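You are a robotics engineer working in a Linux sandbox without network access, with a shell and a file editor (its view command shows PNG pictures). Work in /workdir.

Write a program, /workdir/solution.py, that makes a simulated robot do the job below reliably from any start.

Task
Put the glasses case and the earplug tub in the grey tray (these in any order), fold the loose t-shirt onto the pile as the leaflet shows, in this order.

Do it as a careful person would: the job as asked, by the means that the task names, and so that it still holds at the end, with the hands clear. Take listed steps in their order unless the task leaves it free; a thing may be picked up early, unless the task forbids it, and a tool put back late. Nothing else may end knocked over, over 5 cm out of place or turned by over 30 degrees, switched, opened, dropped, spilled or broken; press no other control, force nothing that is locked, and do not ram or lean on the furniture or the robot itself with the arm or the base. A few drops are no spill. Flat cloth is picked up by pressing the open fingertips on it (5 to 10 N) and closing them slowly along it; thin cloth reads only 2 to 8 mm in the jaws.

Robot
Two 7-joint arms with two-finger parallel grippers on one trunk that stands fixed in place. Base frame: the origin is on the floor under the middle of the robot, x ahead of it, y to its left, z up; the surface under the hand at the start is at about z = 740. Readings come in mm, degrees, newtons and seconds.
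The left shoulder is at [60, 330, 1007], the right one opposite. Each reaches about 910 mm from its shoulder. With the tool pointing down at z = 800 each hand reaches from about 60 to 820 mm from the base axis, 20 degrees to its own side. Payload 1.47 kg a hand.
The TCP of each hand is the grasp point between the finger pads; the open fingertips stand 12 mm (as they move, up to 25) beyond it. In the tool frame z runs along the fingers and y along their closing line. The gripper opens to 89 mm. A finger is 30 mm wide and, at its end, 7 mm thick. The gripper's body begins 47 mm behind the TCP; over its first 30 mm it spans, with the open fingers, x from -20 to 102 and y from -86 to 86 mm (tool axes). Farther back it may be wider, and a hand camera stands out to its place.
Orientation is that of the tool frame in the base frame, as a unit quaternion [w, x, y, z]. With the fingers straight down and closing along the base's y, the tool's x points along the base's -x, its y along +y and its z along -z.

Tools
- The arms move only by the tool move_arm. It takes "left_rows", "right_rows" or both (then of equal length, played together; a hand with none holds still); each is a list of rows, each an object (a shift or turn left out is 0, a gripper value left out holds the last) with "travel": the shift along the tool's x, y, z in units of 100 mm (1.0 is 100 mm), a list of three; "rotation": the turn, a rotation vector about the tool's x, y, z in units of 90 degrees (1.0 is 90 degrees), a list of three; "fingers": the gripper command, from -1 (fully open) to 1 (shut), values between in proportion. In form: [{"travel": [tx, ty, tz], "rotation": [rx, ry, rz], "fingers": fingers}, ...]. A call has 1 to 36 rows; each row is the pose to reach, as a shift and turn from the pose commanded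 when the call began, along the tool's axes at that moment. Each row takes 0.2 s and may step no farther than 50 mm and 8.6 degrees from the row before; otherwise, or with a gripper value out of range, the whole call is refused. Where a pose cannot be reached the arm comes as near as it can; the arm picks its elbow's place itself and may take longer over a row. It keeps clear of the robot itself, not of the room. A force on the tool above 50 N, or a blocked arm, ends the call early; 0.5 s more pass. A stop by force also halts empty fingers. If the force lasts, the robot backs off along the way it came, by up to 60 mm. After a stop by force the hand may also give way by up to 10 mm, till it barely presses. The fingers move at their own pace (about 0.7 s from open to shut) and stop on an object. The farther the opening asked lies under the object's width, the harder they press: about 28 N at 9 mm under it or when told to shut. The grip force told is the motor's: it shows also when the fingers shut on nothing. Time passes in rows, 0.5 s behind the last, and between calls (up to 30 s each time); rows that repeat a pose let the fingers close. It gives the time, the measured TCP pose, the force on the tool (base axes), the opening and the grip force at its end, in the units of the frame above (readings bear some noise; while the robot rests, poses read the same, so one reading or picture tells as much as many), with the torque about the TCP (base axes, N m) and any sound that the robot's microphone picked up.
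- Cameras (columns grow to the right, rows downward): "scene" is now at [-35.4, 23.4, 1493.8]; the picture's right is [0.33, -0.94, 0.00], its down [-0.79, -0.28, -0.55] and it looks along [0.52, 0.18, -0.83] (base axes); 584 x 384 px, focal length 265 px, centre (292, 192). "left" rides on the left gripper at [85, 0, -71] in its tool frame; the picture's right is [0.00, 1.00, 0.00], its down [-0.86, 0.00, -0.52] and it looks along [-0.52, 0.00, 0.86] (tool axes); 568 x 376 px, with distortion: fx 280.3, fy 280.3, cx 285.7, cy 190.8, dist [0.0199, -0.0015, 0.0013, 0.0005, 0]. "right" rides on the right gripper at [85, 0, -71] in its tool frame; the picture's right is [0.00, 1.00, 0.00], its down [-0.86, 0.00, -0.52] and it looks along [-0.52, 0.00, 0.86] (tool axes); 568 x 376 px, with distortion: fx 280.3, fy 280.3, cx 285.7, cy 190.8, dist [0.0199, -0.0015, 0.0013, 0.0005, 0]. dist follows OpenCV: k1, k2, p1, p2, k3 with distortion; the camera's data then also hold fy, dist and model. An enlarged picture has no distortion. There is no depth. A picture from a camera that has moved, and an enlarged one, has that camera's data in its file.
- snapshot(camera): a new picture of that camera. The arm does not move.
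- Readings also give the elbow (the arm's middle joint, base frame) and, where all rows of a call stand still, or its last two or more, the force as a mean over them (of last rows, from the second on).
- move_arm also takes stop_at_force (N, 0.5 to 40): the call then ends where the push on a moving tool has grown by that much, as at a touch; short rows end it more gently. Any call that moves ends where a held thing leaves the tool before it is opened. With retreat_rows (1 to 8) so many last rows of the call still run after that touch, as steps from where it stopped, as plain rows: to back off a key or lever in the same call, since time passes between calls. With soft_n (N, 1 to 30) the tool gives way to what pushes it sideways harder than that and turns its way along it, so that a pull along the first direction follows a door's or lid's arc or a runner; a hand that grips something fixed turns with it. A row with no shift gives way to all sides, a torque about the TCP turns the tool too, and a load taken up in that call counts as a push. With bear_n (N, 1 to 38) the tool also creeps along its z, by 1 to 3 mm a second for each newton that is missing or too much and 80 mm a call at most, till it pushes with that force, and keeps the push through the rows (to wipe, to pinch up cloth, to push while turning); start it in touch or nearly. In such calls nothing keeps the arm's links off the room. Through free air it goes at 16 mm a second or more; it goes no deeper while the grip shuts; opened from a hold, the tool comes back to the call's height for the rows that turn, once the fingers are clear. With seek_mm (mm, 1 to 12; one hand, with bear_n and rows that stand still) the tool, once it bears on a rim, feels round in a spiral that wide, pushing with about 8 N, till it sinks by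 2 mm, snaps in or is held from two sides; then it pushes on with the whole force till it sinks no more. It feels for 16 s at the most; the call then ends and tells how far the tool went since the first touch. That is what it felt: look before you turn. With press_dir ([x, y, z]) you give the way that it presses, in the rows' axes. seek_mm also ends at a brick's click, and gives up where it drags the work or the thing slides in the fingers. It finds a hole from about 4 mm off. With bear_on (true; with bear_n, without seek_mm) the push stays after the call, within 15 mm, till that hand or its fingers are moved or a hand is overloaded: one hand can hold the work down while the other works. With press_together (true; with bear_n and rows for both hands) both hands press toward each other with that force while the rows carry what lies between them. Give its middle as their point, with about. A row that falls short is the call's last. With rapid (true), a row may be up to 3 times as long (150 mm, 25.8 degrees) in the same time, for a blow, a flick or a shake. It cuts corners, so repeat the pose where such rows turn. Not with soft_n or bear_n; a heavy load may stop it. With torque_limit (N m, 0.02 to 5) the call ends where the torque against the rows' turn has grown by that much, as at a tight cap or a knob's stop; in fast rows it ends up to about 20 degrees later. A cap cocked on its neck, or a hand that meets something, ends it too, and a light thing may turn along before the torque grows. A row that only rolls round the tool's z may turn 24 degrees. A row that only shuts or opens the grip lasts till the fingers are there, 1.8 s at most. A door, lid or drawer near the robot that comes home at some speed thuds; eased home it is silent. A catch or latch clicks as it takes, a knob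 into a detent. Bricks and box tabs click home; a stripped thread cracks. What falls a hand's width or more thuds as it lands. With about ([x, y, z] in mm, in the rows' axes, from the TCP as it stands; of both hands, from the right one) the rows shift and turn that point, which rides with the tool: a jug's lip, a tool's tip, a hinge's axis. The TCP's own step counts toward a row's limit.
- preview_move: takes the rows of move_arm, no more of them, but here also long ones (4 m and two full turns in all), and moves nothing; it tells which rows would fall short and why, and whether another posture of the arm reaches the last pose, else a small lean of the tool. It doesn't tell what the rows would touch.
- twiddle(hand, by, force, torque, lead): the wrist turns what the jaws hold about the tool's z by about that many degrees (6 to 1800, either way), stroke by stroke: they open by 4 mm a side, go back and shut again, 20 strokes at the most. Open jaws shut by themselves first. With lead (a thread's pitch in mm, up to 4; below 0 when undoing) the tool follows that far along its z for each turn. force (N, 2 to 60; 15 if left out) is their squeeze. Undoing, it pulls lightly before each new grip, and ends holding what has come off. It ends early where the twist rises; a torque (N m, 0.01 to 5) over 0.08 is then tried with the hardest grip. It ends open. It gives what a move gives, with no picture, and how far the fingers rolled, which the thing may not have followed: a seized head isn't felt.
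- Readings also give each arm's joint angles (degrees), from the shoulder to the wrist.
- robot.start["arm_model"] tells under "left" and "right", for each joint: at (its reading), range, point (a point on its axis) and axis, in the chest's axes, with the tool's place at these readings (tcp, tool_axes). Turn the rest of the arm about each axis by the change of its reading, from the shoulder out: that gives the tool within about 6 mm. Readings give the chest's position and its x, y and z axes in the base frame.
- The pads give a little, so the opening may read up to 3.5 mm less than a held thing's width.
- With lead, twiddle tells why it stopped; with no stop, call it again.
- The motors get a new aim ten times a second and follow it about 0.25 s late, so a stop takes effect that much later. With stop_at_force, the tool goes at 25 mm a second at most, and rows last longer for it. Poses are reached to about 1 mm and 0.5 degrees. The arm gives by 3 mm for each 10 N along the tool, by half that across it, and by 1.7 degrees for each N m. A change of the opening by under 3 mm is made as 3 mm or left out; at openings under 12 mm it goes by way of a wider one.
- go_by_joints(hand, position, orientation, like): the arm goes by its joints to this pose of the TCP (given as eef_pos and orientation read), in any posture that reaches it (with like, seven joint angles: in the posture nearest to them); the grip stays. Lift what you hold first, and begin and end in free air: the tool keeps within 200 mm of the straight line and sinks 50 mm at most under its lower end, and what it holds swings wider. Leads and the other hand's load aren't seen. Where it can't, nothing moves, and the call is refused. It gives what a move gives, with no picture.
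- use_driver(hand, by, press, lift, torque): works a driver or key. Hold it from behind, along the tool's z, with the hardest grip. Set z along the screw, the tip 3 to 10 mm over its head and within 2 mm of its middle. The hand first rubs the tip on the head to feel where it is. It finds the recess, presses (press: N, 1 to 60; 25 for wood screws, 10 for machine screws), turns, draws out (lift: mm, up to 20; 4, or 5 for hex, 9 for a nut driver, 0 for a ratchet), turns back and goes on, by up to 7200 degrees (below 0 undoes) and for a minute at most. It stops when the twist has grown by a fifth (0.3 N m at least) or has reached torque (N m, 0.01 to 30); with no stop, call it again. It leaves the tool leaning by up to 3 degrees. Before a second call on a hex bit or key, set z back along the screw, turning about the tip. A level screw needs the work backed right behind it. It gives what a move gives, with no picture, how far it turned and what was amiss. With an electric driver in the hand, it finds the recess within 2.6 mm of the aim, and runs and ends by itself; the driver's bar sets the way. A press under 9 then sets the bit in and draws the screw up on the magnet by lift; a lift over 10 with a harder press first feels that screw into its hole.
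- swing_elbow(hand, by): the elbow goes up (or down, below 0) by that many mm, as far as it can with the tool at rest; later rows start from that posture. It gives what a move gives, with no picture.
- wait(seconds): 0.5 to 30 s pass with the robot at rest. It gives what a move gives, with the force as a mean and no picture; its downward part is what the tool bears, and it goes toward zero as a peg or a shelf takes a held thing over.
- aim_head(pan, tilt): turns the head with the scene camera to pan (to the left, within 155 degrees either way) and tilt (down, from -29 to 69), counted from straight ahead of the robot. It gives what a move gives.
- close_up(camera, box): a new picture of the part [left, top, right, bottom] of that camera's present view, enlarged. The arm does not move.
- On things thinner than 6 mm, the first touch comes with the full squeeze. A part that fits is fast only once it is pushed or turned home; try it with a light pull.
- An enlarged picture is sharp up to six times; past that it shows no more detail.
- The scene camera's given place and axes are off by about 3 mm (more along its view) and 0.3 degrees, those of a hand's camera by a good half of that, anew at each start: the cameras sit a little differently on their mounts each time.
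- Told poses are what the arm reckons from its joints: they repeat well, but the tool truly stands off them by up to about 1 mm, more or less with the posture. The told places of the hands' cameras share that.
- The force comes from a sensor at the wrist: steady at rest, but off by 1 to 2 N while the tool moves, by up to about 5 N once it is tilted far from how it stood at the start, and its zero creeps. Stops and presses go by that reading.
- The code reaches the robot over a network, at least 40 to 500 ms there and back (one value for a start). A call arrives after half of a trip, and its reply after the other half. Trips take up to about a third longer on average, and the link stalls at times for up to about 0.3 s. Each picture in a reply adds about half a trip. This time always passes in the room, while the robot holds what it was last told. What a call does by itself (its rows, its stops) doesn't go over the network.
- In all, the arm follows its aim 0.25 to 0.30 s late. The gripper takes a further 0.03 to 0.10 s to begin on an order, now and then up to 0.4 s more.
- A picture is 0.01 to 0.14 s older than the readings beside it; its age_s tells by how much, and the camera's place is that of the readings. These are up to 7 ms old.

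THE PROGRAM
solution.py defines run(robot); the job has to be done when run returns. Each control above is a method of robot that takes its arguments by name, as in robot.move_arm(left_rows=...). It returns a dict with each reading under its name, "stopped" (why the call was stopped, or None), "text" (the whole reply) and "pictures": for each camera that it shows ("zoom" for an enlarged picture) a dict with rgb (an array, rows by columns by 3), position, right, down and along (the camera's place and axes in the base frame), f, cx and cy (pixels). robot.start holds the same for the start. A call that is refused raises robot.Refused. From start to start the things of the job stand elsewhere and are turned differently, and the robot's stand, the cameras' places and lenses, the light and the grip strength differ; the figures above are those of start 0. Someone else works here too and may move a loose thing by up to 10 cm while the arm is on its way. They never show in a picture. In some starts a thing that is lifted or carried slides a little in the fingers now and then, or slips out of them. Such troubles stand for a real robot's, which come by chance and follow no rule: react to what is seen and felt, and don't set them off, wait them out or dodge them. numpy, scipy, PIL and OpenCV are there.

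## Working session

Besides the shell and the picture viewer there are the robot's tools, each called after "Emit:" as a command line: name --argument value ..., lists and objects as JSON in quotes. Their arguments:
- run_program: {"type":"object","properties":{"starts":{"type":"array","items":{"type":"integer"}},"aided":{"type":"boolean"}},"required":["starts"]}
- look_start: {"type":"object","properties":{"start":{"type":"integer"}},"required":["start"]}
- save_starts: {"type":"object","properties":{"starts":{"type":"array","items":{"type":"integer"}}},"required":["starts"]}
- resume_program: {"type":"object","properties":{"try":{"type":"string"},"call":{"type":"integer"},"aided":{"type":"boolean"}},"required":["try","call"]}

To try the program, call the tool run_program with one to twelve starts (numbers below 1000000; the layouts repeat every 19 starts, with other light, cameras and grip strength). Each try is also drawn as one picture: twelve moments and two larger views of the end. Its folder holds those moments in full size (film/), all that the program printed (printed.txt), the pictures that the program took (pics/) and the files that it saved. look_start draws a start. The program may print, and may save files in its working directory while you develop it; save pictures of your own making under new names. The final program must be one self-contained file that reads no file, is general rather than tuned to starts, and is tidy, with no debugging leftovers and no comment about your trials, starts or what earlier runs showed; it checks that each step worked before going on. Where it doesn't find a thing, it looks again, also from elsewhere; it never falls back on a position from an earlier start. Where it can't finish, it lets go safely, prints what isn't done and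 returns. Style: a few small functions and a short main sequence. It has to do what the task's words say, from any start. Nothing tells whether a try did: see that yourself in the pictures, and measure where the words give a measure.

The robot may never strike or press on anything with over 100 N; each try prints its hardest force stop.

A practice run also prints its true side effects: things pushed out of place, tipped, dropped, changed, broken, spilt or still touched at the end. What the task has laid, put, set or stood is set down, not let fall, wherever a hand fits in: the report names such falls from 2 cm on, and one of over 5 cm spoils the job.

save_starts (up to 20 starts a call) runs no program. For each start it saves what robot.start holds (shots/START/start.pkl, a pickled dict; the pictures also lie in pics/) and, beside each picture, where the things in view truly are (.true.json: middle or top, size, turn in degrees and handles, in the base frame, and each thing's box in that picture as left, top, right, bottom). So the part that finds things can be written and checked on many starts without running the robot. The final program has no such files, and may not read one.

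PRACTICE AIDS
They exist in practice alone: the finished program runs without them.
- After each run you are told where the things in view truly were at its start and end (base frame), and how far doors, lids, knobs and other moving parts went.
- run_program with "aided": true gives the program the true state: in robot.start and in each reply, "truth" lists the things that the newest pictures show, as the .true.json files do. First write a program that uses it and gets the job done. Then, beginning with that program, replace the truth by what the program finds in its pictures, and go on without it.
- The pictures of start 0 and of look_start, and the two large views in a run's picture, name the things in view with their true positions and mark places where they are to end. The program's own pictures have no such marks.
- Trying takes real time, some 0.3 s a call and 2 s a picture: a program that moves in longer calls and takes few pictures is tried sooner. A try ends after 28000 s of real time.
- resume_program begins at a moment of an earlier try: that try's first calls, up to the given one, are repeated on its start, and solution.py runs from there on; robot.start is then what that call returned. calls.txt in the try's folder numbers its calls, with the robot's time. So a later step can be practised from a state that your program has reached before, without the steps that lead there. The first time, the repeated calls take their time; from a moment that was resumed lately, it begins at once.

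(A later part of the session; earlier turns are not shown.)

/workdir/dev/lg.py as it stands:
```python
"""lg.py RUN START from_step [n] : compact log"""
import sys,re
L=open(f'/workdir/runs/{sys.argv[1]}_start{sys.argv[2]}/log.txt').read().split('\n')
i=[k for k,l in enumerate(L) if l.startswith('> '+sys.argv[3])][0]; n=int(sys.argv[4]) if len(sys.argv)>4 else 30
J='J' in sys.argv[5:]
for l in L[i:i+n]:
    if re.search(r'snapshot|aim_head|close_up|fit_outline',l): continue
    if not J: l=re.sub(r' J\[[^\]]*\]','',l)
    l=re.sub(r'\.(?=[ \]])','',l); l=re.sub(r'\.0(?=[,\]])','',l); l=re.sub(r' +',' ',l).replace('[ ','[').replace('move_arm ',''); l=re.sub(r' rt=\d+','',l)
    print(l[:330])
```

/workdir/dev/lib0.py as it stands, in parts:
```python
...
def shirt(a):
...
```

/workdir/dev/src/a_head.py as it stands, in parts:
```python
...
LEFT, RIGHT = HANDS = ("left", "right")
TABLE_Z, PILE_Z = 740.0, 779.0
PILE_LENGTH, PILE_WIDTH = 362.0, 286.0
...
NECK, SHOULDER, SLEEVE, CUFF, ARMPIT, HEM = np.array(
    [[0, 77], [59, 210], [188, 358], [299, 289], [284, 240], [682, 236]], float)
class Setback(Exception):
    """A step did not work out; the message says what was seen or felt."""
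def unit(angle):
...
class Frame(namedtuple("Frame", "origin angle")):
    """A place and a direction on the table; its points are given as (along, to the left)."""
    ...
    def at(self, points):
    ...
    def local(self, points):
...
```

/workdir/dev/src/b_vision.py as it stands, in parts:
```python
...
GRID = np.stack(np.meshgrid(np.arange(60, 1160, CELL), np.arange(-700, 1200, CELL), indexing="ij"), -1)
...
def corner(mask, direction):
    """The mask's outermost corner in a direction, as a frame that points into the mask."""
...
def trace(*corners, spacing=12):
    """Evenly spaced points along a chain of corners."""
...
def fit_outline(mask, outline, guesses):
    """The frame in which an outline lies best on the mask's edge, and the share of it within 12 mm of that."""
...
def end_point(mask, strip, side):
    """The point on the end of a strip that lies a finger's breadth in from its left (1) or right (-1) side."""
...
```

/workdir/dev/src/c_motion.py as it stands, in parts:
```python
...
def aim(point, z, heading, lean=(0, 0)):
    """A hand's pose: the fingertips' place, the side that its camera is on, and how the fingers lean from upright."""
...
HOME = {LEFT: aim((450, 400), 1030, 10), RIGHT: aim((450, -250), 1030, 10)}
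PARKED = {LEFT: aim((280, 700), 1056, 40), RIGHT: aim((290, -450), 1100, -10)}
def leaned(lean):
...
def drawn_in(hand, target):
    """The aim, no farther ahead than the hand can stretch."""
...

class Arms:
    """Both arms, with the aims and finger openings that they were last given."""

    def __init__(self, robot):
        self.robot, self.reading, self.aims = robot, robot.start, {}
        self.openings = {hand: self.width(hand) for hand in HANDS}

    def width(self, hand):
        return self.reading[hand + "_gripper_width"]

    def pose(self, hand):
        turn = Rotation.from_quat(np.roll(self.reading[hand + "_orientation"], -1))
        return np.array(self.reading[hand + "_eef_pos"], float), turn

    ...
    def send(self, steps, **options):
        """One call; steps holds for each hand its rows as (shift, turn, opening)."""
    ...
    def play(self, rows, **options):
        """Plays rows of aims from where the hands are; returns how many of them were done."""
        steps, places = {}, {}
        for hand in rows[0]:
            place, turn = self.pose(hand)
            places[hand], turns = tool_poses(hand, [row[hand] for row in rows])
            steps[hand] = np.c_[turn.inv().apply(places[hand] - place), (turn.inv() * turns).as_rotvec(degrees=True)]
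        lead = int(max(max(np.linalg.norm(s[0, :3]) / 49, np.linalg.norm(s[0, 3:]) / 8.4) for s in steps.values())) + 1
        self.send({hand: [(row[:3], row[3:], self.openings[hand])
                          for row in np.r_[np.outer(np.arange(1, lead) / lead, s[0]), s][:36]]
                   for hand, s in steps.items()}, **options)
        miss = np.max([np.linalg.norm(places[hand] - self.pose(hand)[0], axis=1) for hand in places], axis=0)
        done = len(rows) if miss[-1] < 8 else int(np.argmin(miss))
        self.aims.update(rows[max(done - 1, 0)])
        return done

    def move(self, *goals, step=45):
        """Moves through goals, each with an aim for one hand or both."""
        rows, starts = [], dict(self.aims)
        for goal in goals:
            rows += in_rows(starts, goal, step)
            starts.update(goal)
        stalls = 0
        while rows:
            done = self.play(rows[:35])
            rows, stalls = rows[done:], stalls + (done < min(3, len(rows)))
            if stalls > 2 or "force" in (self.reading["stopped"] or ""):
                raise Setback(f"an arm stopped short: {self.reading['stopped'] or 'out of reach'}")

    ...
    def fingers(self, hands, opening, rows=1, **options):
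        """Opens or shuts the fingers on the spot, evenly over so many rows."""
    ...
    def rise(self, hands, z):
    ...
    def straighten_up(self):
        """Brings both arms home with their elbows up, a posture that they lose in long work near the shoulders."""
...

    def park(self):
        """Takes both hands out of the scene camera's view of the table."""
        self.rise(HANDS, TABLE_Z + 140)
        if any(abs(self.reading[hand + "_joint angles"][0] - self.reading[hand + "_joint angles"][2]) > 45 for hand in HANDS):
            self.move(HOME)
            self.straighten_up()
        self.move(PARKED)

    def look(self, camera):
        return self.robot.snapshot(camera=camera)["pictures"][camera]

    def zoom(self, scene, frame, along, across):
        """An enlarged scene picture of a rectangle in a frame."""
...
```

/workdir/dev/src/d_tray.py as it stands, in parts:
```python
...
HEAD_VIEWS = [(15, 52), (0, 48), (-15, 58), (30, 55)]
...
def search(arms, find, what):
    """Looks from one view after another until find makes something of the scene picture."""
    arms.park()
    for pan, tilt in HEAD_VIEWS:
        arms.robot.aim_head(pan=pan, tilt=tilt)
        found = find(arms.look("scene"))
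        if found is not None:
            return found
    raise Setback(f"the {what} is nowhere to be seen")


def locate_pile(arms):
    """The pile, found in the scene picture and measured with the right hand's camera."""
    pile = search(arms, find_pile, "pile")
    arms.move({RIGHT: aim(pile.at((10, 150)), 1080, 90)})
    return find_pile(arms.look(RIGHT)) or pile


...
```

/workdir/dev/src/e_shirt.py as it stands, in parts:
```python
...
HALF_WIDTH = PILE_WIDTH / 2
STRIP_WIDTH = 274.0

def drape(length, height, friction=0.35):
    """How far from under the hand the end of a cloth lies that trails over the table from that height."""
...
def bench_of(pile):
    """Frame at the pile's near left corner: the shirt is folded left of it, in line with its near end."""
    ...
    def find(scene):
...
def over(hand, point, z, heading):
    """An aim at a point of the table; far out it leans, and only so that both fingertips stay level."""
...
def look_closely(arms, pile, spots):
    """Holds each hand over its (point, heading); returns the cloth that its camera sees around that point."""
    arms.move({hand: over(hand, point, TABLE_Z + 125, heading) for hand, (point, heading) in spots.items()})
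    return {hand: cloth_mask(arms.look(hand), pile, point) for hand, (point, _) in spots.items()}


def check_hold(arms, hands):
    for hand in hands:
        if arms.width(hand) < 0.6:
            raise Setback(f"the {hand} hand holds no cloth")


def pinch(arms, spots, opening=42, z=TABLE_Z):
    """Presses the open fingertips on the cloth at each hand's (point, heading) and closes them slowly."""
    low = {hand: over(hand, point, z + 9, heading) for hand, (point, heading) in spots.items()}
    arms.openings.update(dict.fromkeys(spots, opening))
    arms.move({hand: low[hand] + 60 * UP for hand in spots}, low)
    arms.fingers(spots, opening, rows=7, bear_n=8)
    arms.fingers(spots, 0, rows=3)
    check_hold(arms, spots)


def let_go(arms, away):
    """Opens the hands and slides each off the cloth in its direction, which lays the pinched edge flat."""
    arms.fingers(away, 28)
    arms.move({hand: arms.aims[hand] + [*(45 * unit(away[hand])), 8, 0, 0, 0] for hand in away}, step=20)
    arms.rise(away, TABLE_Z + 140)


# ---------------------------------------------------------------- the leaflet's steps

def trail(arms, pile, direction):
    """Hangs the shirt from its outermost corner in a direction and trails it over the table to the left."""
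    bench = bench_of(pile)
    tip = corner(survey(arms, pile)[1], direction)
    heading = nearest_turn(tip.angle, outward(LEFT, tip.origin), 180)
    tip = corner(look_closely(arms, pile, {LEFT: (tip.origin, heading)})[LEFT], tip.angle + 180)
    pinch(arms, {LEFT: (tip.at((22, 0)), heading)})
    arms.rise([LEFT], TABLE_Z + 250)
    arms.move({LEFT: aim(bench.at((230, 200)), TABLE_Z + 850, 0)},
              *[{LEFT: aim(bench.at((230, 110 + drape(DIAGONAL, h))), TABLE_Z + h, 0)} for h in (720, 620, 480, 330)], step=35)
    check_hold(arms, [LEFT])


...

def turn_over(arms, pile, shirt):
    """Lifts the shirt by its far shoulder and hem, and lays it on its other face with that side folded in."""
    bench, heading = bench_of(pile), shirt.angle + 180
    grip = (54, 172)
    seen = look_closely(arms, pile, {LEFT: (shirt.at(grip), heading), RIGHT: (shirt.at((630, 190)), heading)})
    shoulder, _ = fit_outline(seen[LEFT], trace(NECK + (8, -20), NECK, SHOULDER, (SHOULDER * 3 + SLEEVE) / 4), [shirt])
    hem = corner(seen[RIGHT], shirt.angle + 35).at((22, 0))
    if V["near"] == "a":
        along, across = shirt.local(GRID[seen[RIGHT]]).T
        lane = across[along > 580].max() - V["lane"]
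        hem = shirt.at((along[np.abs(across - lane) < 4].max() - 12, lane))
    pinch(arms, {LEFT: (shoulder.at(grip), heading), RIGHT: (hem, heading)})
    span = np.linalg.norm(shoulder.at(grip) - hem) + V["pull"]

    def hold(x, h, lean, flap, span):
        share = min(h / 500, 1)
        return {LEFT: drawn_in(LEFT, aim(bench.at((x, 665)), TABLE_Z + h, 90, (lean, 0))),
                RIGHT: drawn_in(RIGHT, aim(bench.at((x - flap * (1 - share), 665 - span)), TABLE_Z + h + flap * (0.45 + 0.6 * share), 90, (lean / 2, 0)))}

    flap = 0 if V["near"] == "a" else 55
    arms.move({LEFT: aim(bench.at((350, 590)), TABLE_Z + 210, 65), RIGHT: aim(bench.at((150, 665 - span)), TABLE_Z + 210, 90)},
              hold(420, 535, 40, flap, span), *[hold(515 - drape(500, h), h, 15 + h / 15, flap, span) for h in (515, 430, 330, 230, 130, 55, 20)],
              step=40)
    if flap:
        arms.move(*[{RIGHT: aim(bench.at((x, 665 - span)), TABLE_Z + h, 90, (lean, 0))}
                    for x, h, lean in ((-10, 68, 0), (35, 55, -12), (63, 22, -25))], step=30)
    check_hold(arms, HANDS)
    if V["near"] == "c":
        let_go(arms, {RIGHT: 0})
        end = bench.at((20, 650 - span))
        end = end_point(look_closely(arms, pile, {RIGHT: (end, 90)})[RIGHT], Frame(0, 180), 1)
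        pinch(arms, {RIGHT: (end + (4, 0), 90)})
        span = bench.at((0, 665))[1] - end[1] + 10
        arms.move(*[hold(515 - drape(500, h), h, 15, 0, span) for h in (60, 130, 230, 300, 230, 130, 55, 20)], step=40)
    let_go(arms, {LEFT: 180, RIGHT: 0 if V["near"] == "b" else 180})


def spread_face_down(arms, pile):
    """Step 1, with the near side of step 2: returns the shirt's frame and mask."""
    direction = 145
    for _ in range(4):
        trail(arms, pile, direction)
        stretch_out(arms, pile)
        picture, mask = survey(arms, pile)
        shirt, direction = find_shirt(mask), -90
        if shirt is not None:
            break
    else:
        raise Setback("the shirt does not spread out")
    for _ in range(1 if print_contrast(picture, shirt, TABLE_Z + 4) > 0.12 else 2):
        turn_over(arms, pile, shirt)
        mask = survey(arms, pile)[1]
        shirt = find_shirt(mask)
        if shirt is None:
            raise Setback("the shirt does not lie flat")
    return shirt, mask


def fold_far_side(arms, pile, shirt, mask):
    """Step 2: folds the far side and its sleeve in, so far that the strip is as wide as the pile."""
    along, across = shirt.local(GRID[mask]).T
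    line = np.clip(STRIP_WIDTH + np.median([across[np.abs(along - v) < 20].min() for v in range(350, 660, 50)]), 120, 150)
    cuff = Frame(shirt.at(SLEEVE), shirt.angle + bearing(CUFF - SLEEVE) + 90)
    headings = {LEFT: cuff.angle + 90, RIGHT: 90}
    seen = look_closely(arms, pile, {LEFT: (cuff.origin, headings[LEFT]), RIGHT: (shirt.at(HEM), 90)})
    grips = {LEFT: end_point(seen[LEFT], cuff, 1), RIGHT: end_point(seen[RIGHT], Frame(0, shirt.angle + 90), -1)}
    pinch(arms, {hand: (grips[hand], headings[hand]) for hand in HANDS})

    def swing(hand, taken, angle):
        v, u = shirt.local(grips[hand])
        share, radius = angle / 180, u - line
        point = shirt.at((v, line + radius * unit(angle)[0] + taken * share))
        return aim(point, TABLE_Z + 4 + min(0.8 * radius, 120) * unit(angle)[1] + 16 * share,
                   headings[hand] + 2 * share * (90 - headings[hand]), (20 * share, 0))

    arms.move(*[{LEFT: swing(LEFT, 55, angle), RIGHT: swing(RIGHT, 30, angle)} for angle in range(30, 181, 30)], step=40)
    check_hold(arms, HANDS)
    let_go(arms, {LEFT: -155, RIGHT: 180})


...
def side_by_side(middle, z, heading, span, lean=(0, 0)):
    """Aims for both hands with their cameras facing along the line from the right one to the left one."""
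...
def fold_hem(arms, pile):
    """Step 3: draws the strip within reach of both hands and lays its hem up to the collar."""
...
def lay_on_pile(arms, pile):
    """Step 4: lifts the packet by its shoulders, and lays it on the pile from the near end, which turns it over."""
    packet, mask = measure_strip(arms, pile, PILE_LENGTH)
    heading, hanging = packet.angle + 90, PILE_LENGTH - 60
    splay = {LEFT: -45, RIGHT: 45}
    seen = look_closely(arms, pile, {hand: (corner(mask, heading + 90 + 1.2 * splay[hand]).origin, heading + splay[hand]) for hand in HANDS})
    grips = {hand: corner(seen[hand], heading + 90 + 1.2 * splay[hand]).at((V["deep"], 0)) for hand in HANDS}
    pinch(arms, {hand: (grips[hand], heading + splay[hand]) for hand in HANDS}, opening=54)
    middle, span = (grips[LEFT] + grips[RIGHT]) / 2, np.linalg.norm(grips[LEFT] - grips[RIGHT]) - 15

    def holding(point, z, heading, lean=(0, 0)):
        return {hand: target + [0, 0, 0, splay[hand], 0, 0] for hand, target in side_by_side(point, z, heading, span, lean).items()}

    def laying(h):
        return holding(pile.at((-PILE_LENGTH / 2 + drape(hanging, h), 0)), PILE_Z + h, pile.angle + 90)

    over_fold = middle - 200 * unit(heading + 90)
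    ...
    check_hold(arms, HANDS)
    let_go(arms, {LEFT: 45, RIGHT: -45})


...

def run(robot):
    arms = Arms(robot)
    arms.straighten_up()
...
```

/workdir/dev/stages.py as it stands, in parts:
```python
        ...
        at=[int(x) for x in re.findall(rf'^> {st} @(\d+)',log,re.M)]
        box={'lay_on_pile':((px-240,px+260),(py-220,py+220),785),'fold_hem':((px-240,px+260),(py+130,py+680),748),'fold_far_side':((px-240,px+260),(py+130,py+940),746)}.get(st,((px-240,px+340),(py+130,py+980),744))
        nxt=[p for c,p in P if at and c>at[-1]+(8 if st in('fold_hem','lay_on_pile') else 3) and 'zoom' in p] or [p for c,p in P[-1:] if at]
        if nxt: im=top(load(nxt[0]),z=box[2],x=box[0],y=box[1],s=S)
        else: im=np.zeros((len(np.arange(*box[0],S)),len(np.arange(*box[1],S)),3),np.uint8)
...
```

View /tmp/a.png

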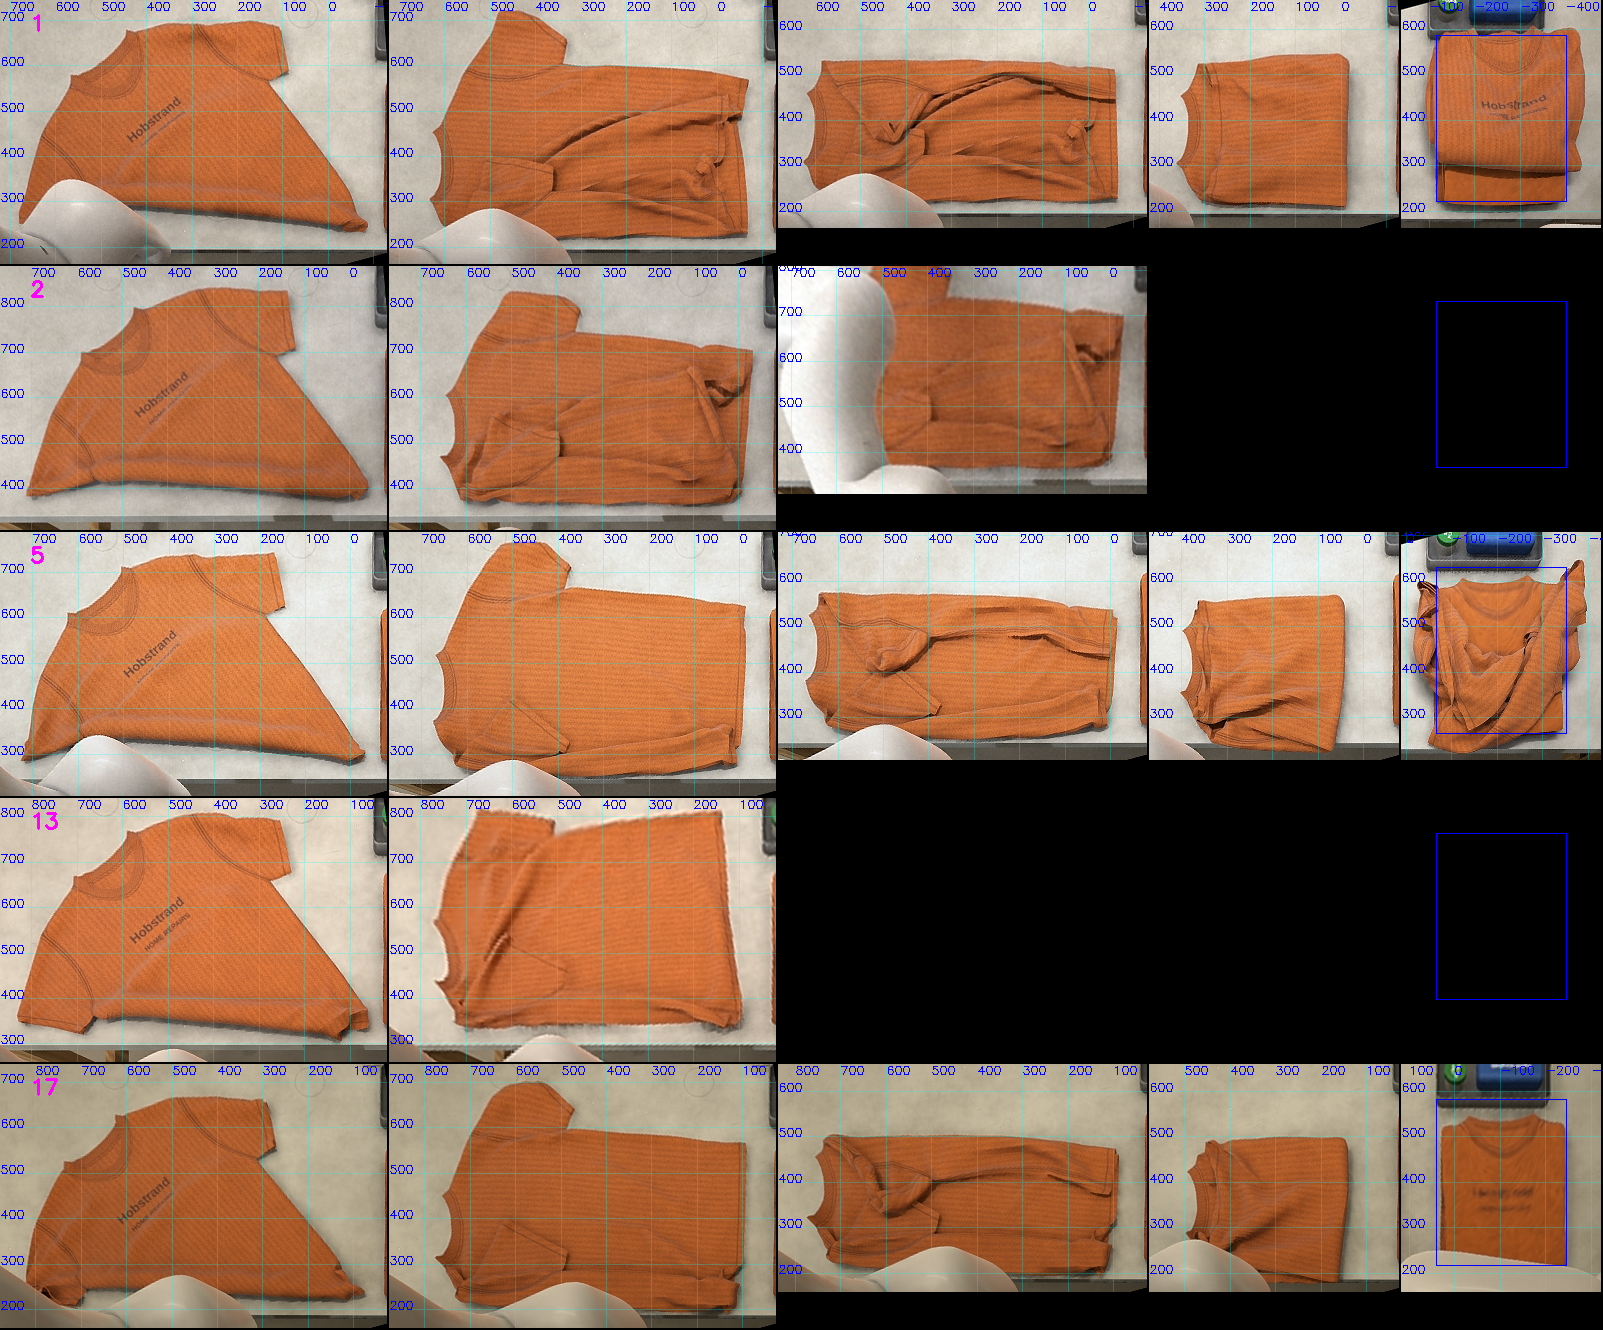

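```bash
cd /workdir; python3 dev/stages.py 026 fold_far_side,fold_hem,lay_on_pile 1,17 1.1; grep -h "truth" runs/026_start1/log.txt | tail -4 | cut -c1-200;  python3 dev/lg.py 026 1 lay_on_pile 26 | tail -8 | cut -c1-200; python3 dev/lg.py 026 17 turn_over 24 | cut -c1-150;  python3 dev/lg.py 026 13 turn_over 16 | tail -4| cut -c1-150
```

```text
      truth {'top_z': 779.0, 'own_corners': [[452.0, -60.0, 750.0], [322.0, -20.0, 744.0], [377.0, 503.0, 752.0], [361.0, 441.0, 770.0]], 'neck': [384.0, 600.0, 742.0]}
      truth {'top_z': 792.0, 'own_corners': [[463.0, 271.0, 767.0], [290.0, 205.0, 763.0], [374.0, 239.0, 751.0], [360.0, 178.0, 767.0]], 'neck': [381.0, 337.0, 742.0]}
      truth {'top_z': 835.0, 'own_corners': [[547.0, -157.0, 785.0], [488.0, -370.0, 785.0], [458.0, -277.0, 782.0], [407.0, -233.0, 782.0]], 'neck': [594.0, -260.0, 782.0]}
      truth {'top_z': 835.0, 'own_corners': [[547.0, -157.0, 785.0], [488.0, -370.0, 785.0], [458.0, -277.0, 782.0], [407.0, -233.0, 782.0]], 'neck': [594.0, -260.0, 782.0]}
 178 n3 t=353.0 |l [493 297 770] F[-4 -2 13] w6.1 |r [248 297 769] F[4 -2 12] w7.6 
 179 n35 t=360.8 |l [278 -143 1070] F[-0 -0 -0] w4.6 |r [273 -375 1068] F[-0 1 -0] w6.5 
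 180 n14 t=364.3 |l [522 -140 824] F[-0 -0 2] w4.6 |r [522 -374 824] F[-0 0 2] w6.5 
 181 n1 t=365.4 |l [522 -139 822] F[0 0 0] w27.7 |r [521 -374 824] F[1 0 1] w27.4 
 182 n3 t=366.7 |l [552 -111 831] F[-0 -0 0] w27.7 |r [552 -406 830] F[-0 0 0] w27.7 
 183 n2 t=368.0 |l [553 -109 904] F[1 0 0] w27.7 |r [552 -406 904] F[0 1 0] w27.7 
 184 n1 t=368.9 |l [553 -110 904] F[-0 1 -0] w27.7 |r [552 -406 904] F[0 0 0] w27.7 
 185 n17 t=373.0 |l [448 400 1051] F[0 0 -0] w27.7 |r [451 -250 1053] F[1 0 0] w27.7 
> turn_over @105 F([400 -101],-0.1) F([573 684],-138.4)
 106 n14 t=202.0 |l [648 519 889] F[0 0 0] w28.4 |r [228 124 890] F[-0 0 -0] w27.6 
 = corner F([242 77],78.2)
 109 n4 t=204.8 |l [653 513 773] F[-0 -0 0] w42.4 |r [235 154 773] F[0 0 0] w41.6 
 110 n7 t=206.8 |l [654 514 766] F[-2 -1 7] w42.4 |r [235 156 768] F[1 -1 8] w42.0 
 111 n3 t=213.7 |l [655 514 767] F[-1 0 8] w5.2 |r [236 156 769] F[1 -0 8] w6.0 
 112 n35 t=222.2 |l [362 708 982] F[0 -0 -0] w3.2 |r [370 147 987] F[0 1 -0] w2.8 
 113 n9 t=224.6 |l [230 706 784] F[0 -0 0] w3.2 |r [234 148 784] F[-0 0 0] w2.8 
 114 n1 t=225.7 |l [230 706 784] F[0 0 0] w28.4 |r [234 147 784] F[-0 0 0] w28.0 
 115 n3 t=227.0 |l [187 706 791] F[0 0 0] w28.4 |r [190 148 792] F[0 0 -0] w28.0 
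 116 n3 t=228.6 |l [186 708 903] F[0 -0 0] w28.4 |r [190 148 903] F[0 0 0] w28.0 
 117 n1 t=229.5 |l [186 707 902] F[-0 0 0] w28.4 |r [189 148 904] F[0 0 0] w28.0 
 118 n15 t=233.3 |l [280 699 1080] F[0 -0 0] w28.4 |r [291 -450 1124] F[-0 0 -0] w28.0 
 truth {'top_z': 778, 'own_corners': [[562, 99, 742], [258, 115, 742], [384, 639, 748], [669, 599, 741]], 'neck': [385, 753, 742]}
 = corner F([208 118],47.6)
 = corner F([245 111],86.7)
 = corner F([551 94],119.7)
 = corner F([561 96],130.7)
 115 n3 t=241.3 |l [287 698 791] F[0 0 0] w28.1 |r [291 112 792] F[-1 0 -0] w28.1 
 116 n3 t=243.5 |l [286 699 902] F[0 -0 0] w28.1 |r [290 112 903] F[-0 1 -0] w28.1 
 117 n1 t=245.3 |l [287 698 903] F[0 -0 0] w28.1 |r [291 112 905] F[-0 1 -0] w28.1 
 118 n14 t=249.9 |l [279 701 1080] F[0 -1 0] w28.1 |r [290 -448 1125] F[-0 1 -0] w28.1 
```

View /tmp/a.png

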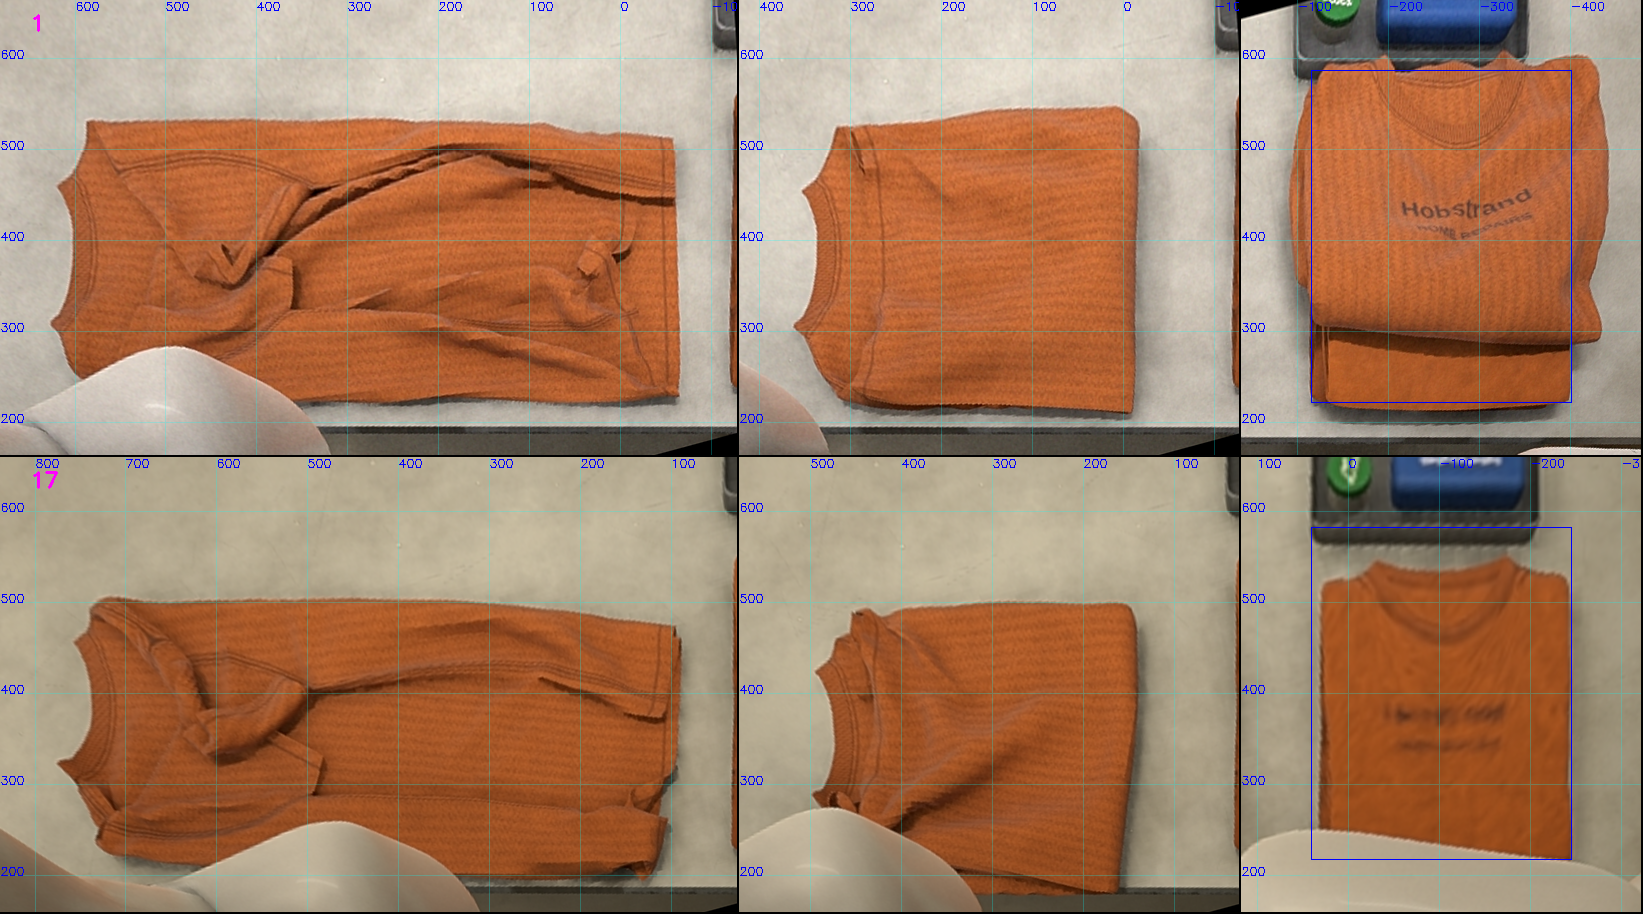

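```bash
cd /workdir; python3 - <<'E'
s=open('dev/src/c_motion.py').read()
old=s[s.index("        lead = int(max("):s.index("        miss = np.max(")]
s=s.replace(old,'''        self.send({hand: [(row[:3], row[3:], self.openings[hand]) for row in path[:36]]
                   for hand, path in within_row_limits(steps).items()}, **options)
''')
s=s.replace('''class Arms:''','''def within_row_limits(steps):
    """Each hand's shifts and turns, with rows put in wherever a step would be too long for one row."""
    paths = {hand: np.r_[np.zeros((1, 6)), rows] for hand, rows in steps.items()}
    sizes = [np.linalg.norm(np.diff(path, axis=0).reshape(-1, 2, 3), axis=2) / (49.5, 8.5) for path in paths.values()]
    counts = np.max(sizes, axis=(0, 2)).astype(int) + 1
    return {hand: np.vstack([np.linspace(p, q, count + 1)[1:] for p, q, count in zip(path, path[1:], counts)])
            for hand, path in paths.items()}


class Arms:''')
s=s.replace('''            if stalls > 2 or''','''            if any(self.openings[hand] == 0 and not self.has_cloth(hand) for hand in HANDS):
                raise Setback("a hand holds no cloth")
            if stalls > 2 or''')
s=s.replace('''    def pose(self, hand):''','''    def has_cloth(self, hand):
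        return self.openings[hand] == 0 and self.width(hand) > 0.6

    def pose(self, hand):''')
old=s[s.index("    def park(self)"):s.index("    def look(self")]
s=s.replace(old,'''    def go_home(self):
        self.rise(HANDS, TABLE_Z + 140)
        self.move(HOME)
        if any(abs(self.reading[hand + "_joint angles"][2]) > 20 for hand in HANDS):
            self.straighten_up()

''')
open('dev/src/c_motion.py','w').write(s)

s=open('dev/src/d_tray.py').read()
old=s[s.index("    arms.park()\n    for pan"):s.index("def locate_pile")]
s=s.replace(old,'''    arms.go_home()
    arms.move(PARKED)
    for pan, tilt in HEAD_VIEWS:
        arms.robot.aim_head(pan=pan, tilt=tilt)
        found = find(arms.look("scene"))
        if found is not None:
            arms.move(HOME)
            return found
    raise Setback(f"the {what} is nowhere to be seen")


''')
open('dev/src/d_tray.py','w').write(s)

s=open('dev/src/e_shirt.py').read()
import re
s=s[:s.index("def check_hold")]+s[s.index("def pinch("):]
s=re.sub(r" +check_hold\(arms, [^\n]*\n","",s)
s=s.replace('''    arms.move({hand: over(hand, point, TABLE_Z + 125, heading) for hand, (point, heading) in spots.items()})
''','''    low = {hand: over(hand, point, TABLE_Z, heading) for hand, (point, heading) in spots.items()}
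    arms.move({hand: low[hand] + np.r_[leaned(low[hand][4:]).apply([0, 0, 130])[0], 0, 0, 0] for hand in spots})
''')
old=s[s.index("def let_go"):s.index("# ---------------------------------------------------------------- the leaflet")]
s=s.replace(old,'''def let_go(arms, away):
    """Opens the hands and lifts each off the cloth, a little toward its direction so that the pinched edge falls flat."""
    arms.fingers(away, 40)
    arms.move({hand: arms.aims[hand] + [*(18 * unit(away[hand])), 35, 0, 0, 0] for hand in away}, step=15)
    arms.rise(away, TABLE_Z + 150)


def put_down(arms, pile):
    """After a setback: lays what a hand still holds on the folding place, and lets go."""
    holders = [hand for hand in HANDS if arms.has_cloth(hand)][:1]
    others = [hand for hand in HANDS if hand not in holders]
    arms.fingers(others, 40)
    arms.rise(others, TABLE_Z + 150)
    arms.move({hand: PARKED[hand] for hand in others})
    for hand in holders:
        arms.rise([hand], TABLE_Z + 300)
        arms.move(*[{hand: aim(bench_of(pile).at((220, y)), TABLE_Z + h, 20)} for y, h in ((150, 600), (330, 40))])
        let_go(arms, {hand: 90})


''')
old=s[s.index("def turn_over"):s.index("def spread_face_down")]
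s=s.replace(old,'''def turn_over(arms, pile, shirt):
    """Lifts the shirt by its far shoulder and hem, and lays it on its other face with that side folded in."""
    bench, heading = bench_of(pile), shirt.angle + 180
    grip = (47, V["u"])
    seen = look_closely(arms, pile, {LEFT: (shirt.at(grip), heading), RIGHT: (shirt.at((630, 190)), heading)})
    shoulder, _ = fit_outline(seen[LEFT], trace(NECK + (8, -20), NECK, SHOULDER, (SHOULDER * 3 + SLEEVE) / 4), [shirt])
    hem = corner(seen[RIGHT], shirt.angle + 35).at((22, 0))
    if V["near"] == "a":
        along, across = shirt.local(GRID[seen[RIGHT]]).T
        lane = across[along > 580].max() - V["lane"]
        hem = shirt.at((along[np.abs(across - lane) < 4].max() - 8, lane))
    pinch(arms, {LEFT: (shoulder.at(grip), heading), RIGHT: (hem, heading)}, opening=36)
    span = np.linalg.norm(shoulder.at(grip) - hem) + V["pull"]

    def hold(x, h, lean, flap, span):
        share = min(h / 500, 1)
        return {LEFT: drawn_in(LEFT, aim(bench.at((x, 665)), TABLE_Z + h, 90, (lean, 0))),
                RIGHT: drawn_in(RIGHT, aim(bench.at((x - flap * (1 - share), 665 - span)), TABLE_Z + h + flap * (0.45 + 0.6 * share), 90, (lean / 2, 0)))}

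    flap = 0 if V["near"] == "a" else 65
    arms.move({LEFT: aim(bench.at((350, 590)), TABLE_Z + 210, 65), RIGHT: aim(bench.at((150, 665 - span)), TABLE_Z + 210, 90)},
              hold(430, 520, 40, flap, span), hold(530, 510, 45, flap, span),
              *[hold(510 - drape(490, h, 0.5), h, h / 12, flap, span) for h in (470, 400, 320, 230, 130, 55, 20)], step=40)
    if flap:
        arms.move(*[{RIGHT: aim(bench.at((x, 665 - span)), TABLE_Z + h, 90, (lean, 0))}
                    for x, h, lean in ((0, 80, 0), (55, 62, -12), (85, 22, -20))], step=30)
    if V["near"] == "c":
        let_go(arms, {RIGHT: 0})
        end = bench.at((25, 650 - span))
        end = end_point(look_closely(arms, pile, {RIGHT: (end, 90)})[RIGHT], Frame(0, 180), 1)
        pinch(arms, {RIGHT: (end + (4, 0), 90)}, opening=36)
        span = bench.at((0, 665))[1] - end[1] + 8
        arms.move(*[hold(510 - drape(490, h, 0.5), h, 0, 0, span) for h in (60, 130, 230, 280, 230, 130, 55, 20)], step=40)
    let_go(arms, {LEFT: 135, RIGHT: 0 if V["near"] == "b" else -135})


''')
s=s.replace("STRIP_WIDTH = 274.0","STRIP_WIDTH = 262.0").replace("range(350, 660, 50)]), 120, 150)","range(350, 660, 50)]), 112, 145)")
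s=s.replace('''grips = {LEFT: end_point(seen[LEFT], cuff, 1),''','''grips = {LEFT: end_point(seen[LEFT], cuff, 1) - V["cuff"] * unit(cuff.angle + 90),''').replace("swing(LEFT, 55, angle)",'swing(LEFT, V["taken"], angle)')
old=s[s.index("    splay = {LEFT: -45"):s.index("def run(")]
s=s.replace(old,'''    splay = {LEFT: -V["splay"], RIGHT: V["splay"]}
    slant = {LEFT: -55, RIGHT: 55}
    seen = look_closely(arms, pile, {hand: (corner(mask, heading + 90 + slant[hand]).origin, heading + splay[hand]) for hand in HANDS})
    grips = {hand: corner(seen[hand], heading + 90 + slant[hand]).at((V["deep"], 0)) for hand in HANDS}
    pinch(arms, {hand: (grips[hand], heading + splay[hand]) for hand in HANDS}, opening=V["wide"])
    middle, span = (grips[LEFT] + grips[RIGHT]) / 2, np.linalg.norm(grips[LEFT] - grips[RIGHT]) - 0.35 * V["wide"]

    def holding(point, z, heading, lean=(0, 0)):
        return {hand: target + [0, 0, 0, splay[hand], 0, 0] for hand, target in side_by_side(point, z, heading, span, lean).items()}

    def laying(h):
        return holding(pile.at((-PILE_LENGTH / 2 - 45 + drape(hanging + 45, h, 0.6) * 0.98, 0)), PILE_Z + h, pile.angle + 90)

    over_fold = middle - 200 * unit(heading + 90)
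    arms.move(holding(middle - 20 * unit(heading + 90), TABLE_Z + 120, heading), holding(over_fold, TABLE_Z + 380, heading))
    arms.zoom(arms.look("scene"), pile, (-240, 260), (0, 600))
    arms.move(holding(pile.at((-50, 150)), PILE_Z + 370, heading + 50), laying(360), *map(laying, (330, 300, 260, 200, 120, 60, 20)), step=35)
    let_go(arms, {LEFT: 45, RIGHT: -45})


def fold_shirt(arms, pile):
    """Folds the shirt onto the pile, beginning anew after a setback."""
    for _ in range(2):
        try:
            fold_far_side(arms, pile, *spread_face_down(arms, pile))
            fold_hem(arms, pile)
            lay_on_pile(arms, pile)
            return True
        except Setback as setback:
            print(f"Beginning the shirt anew: {setback}.")
            put_down(arms, pile)
    return False


''')
s=s.replace('''    arms.park()
    arms.zoom(arms.look("scene"), pile, (-240, 260), (-220, 220))''','''    search(arms, lambda scene: arms.zoom(scene, pile, (-240, 260), (-220, 220)), "pile")
    arms.move({LEFT: aim(pile.at((0, 330)), 860, 90, (0, -45))})
    arms.look(LEFT)''')
open('dev/src/e_shirt.py','w').write(s)
s=open('dev/stages.py').read()
s=s.replace("        if nxt: im=","        if st=='lay_on_pile' and at: nxt=[p for c,p in P if 'zoom' in p][-1:]\n        if nxt: im=").replace("(py-220,py+220),785","(py-220,py+220),795").replace("c>at[-1]+(8 if","c>at[-1]+(12 if")
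open('dev/stages.py','w').write(s)
E
cat > dev/variants.py <<'E'

V=dict(near="c",u=148,lane=90,pull=0,deep=36,wide=80,splay=45,cuff=0,taken=40)
A=dict(near="a",pull=8); P3=dict(deep=42,wide=50); P2=dict(splay=70,deep=36,wide=64); C=dict(cuff=35)
VARIANTS={0:{},1:P3|C,2:P2,13:C,17:A,5:A|P3,3:A|P2|C,8:A|C}
E
python3 dev/build.py dev
```

```text
897 lines
```

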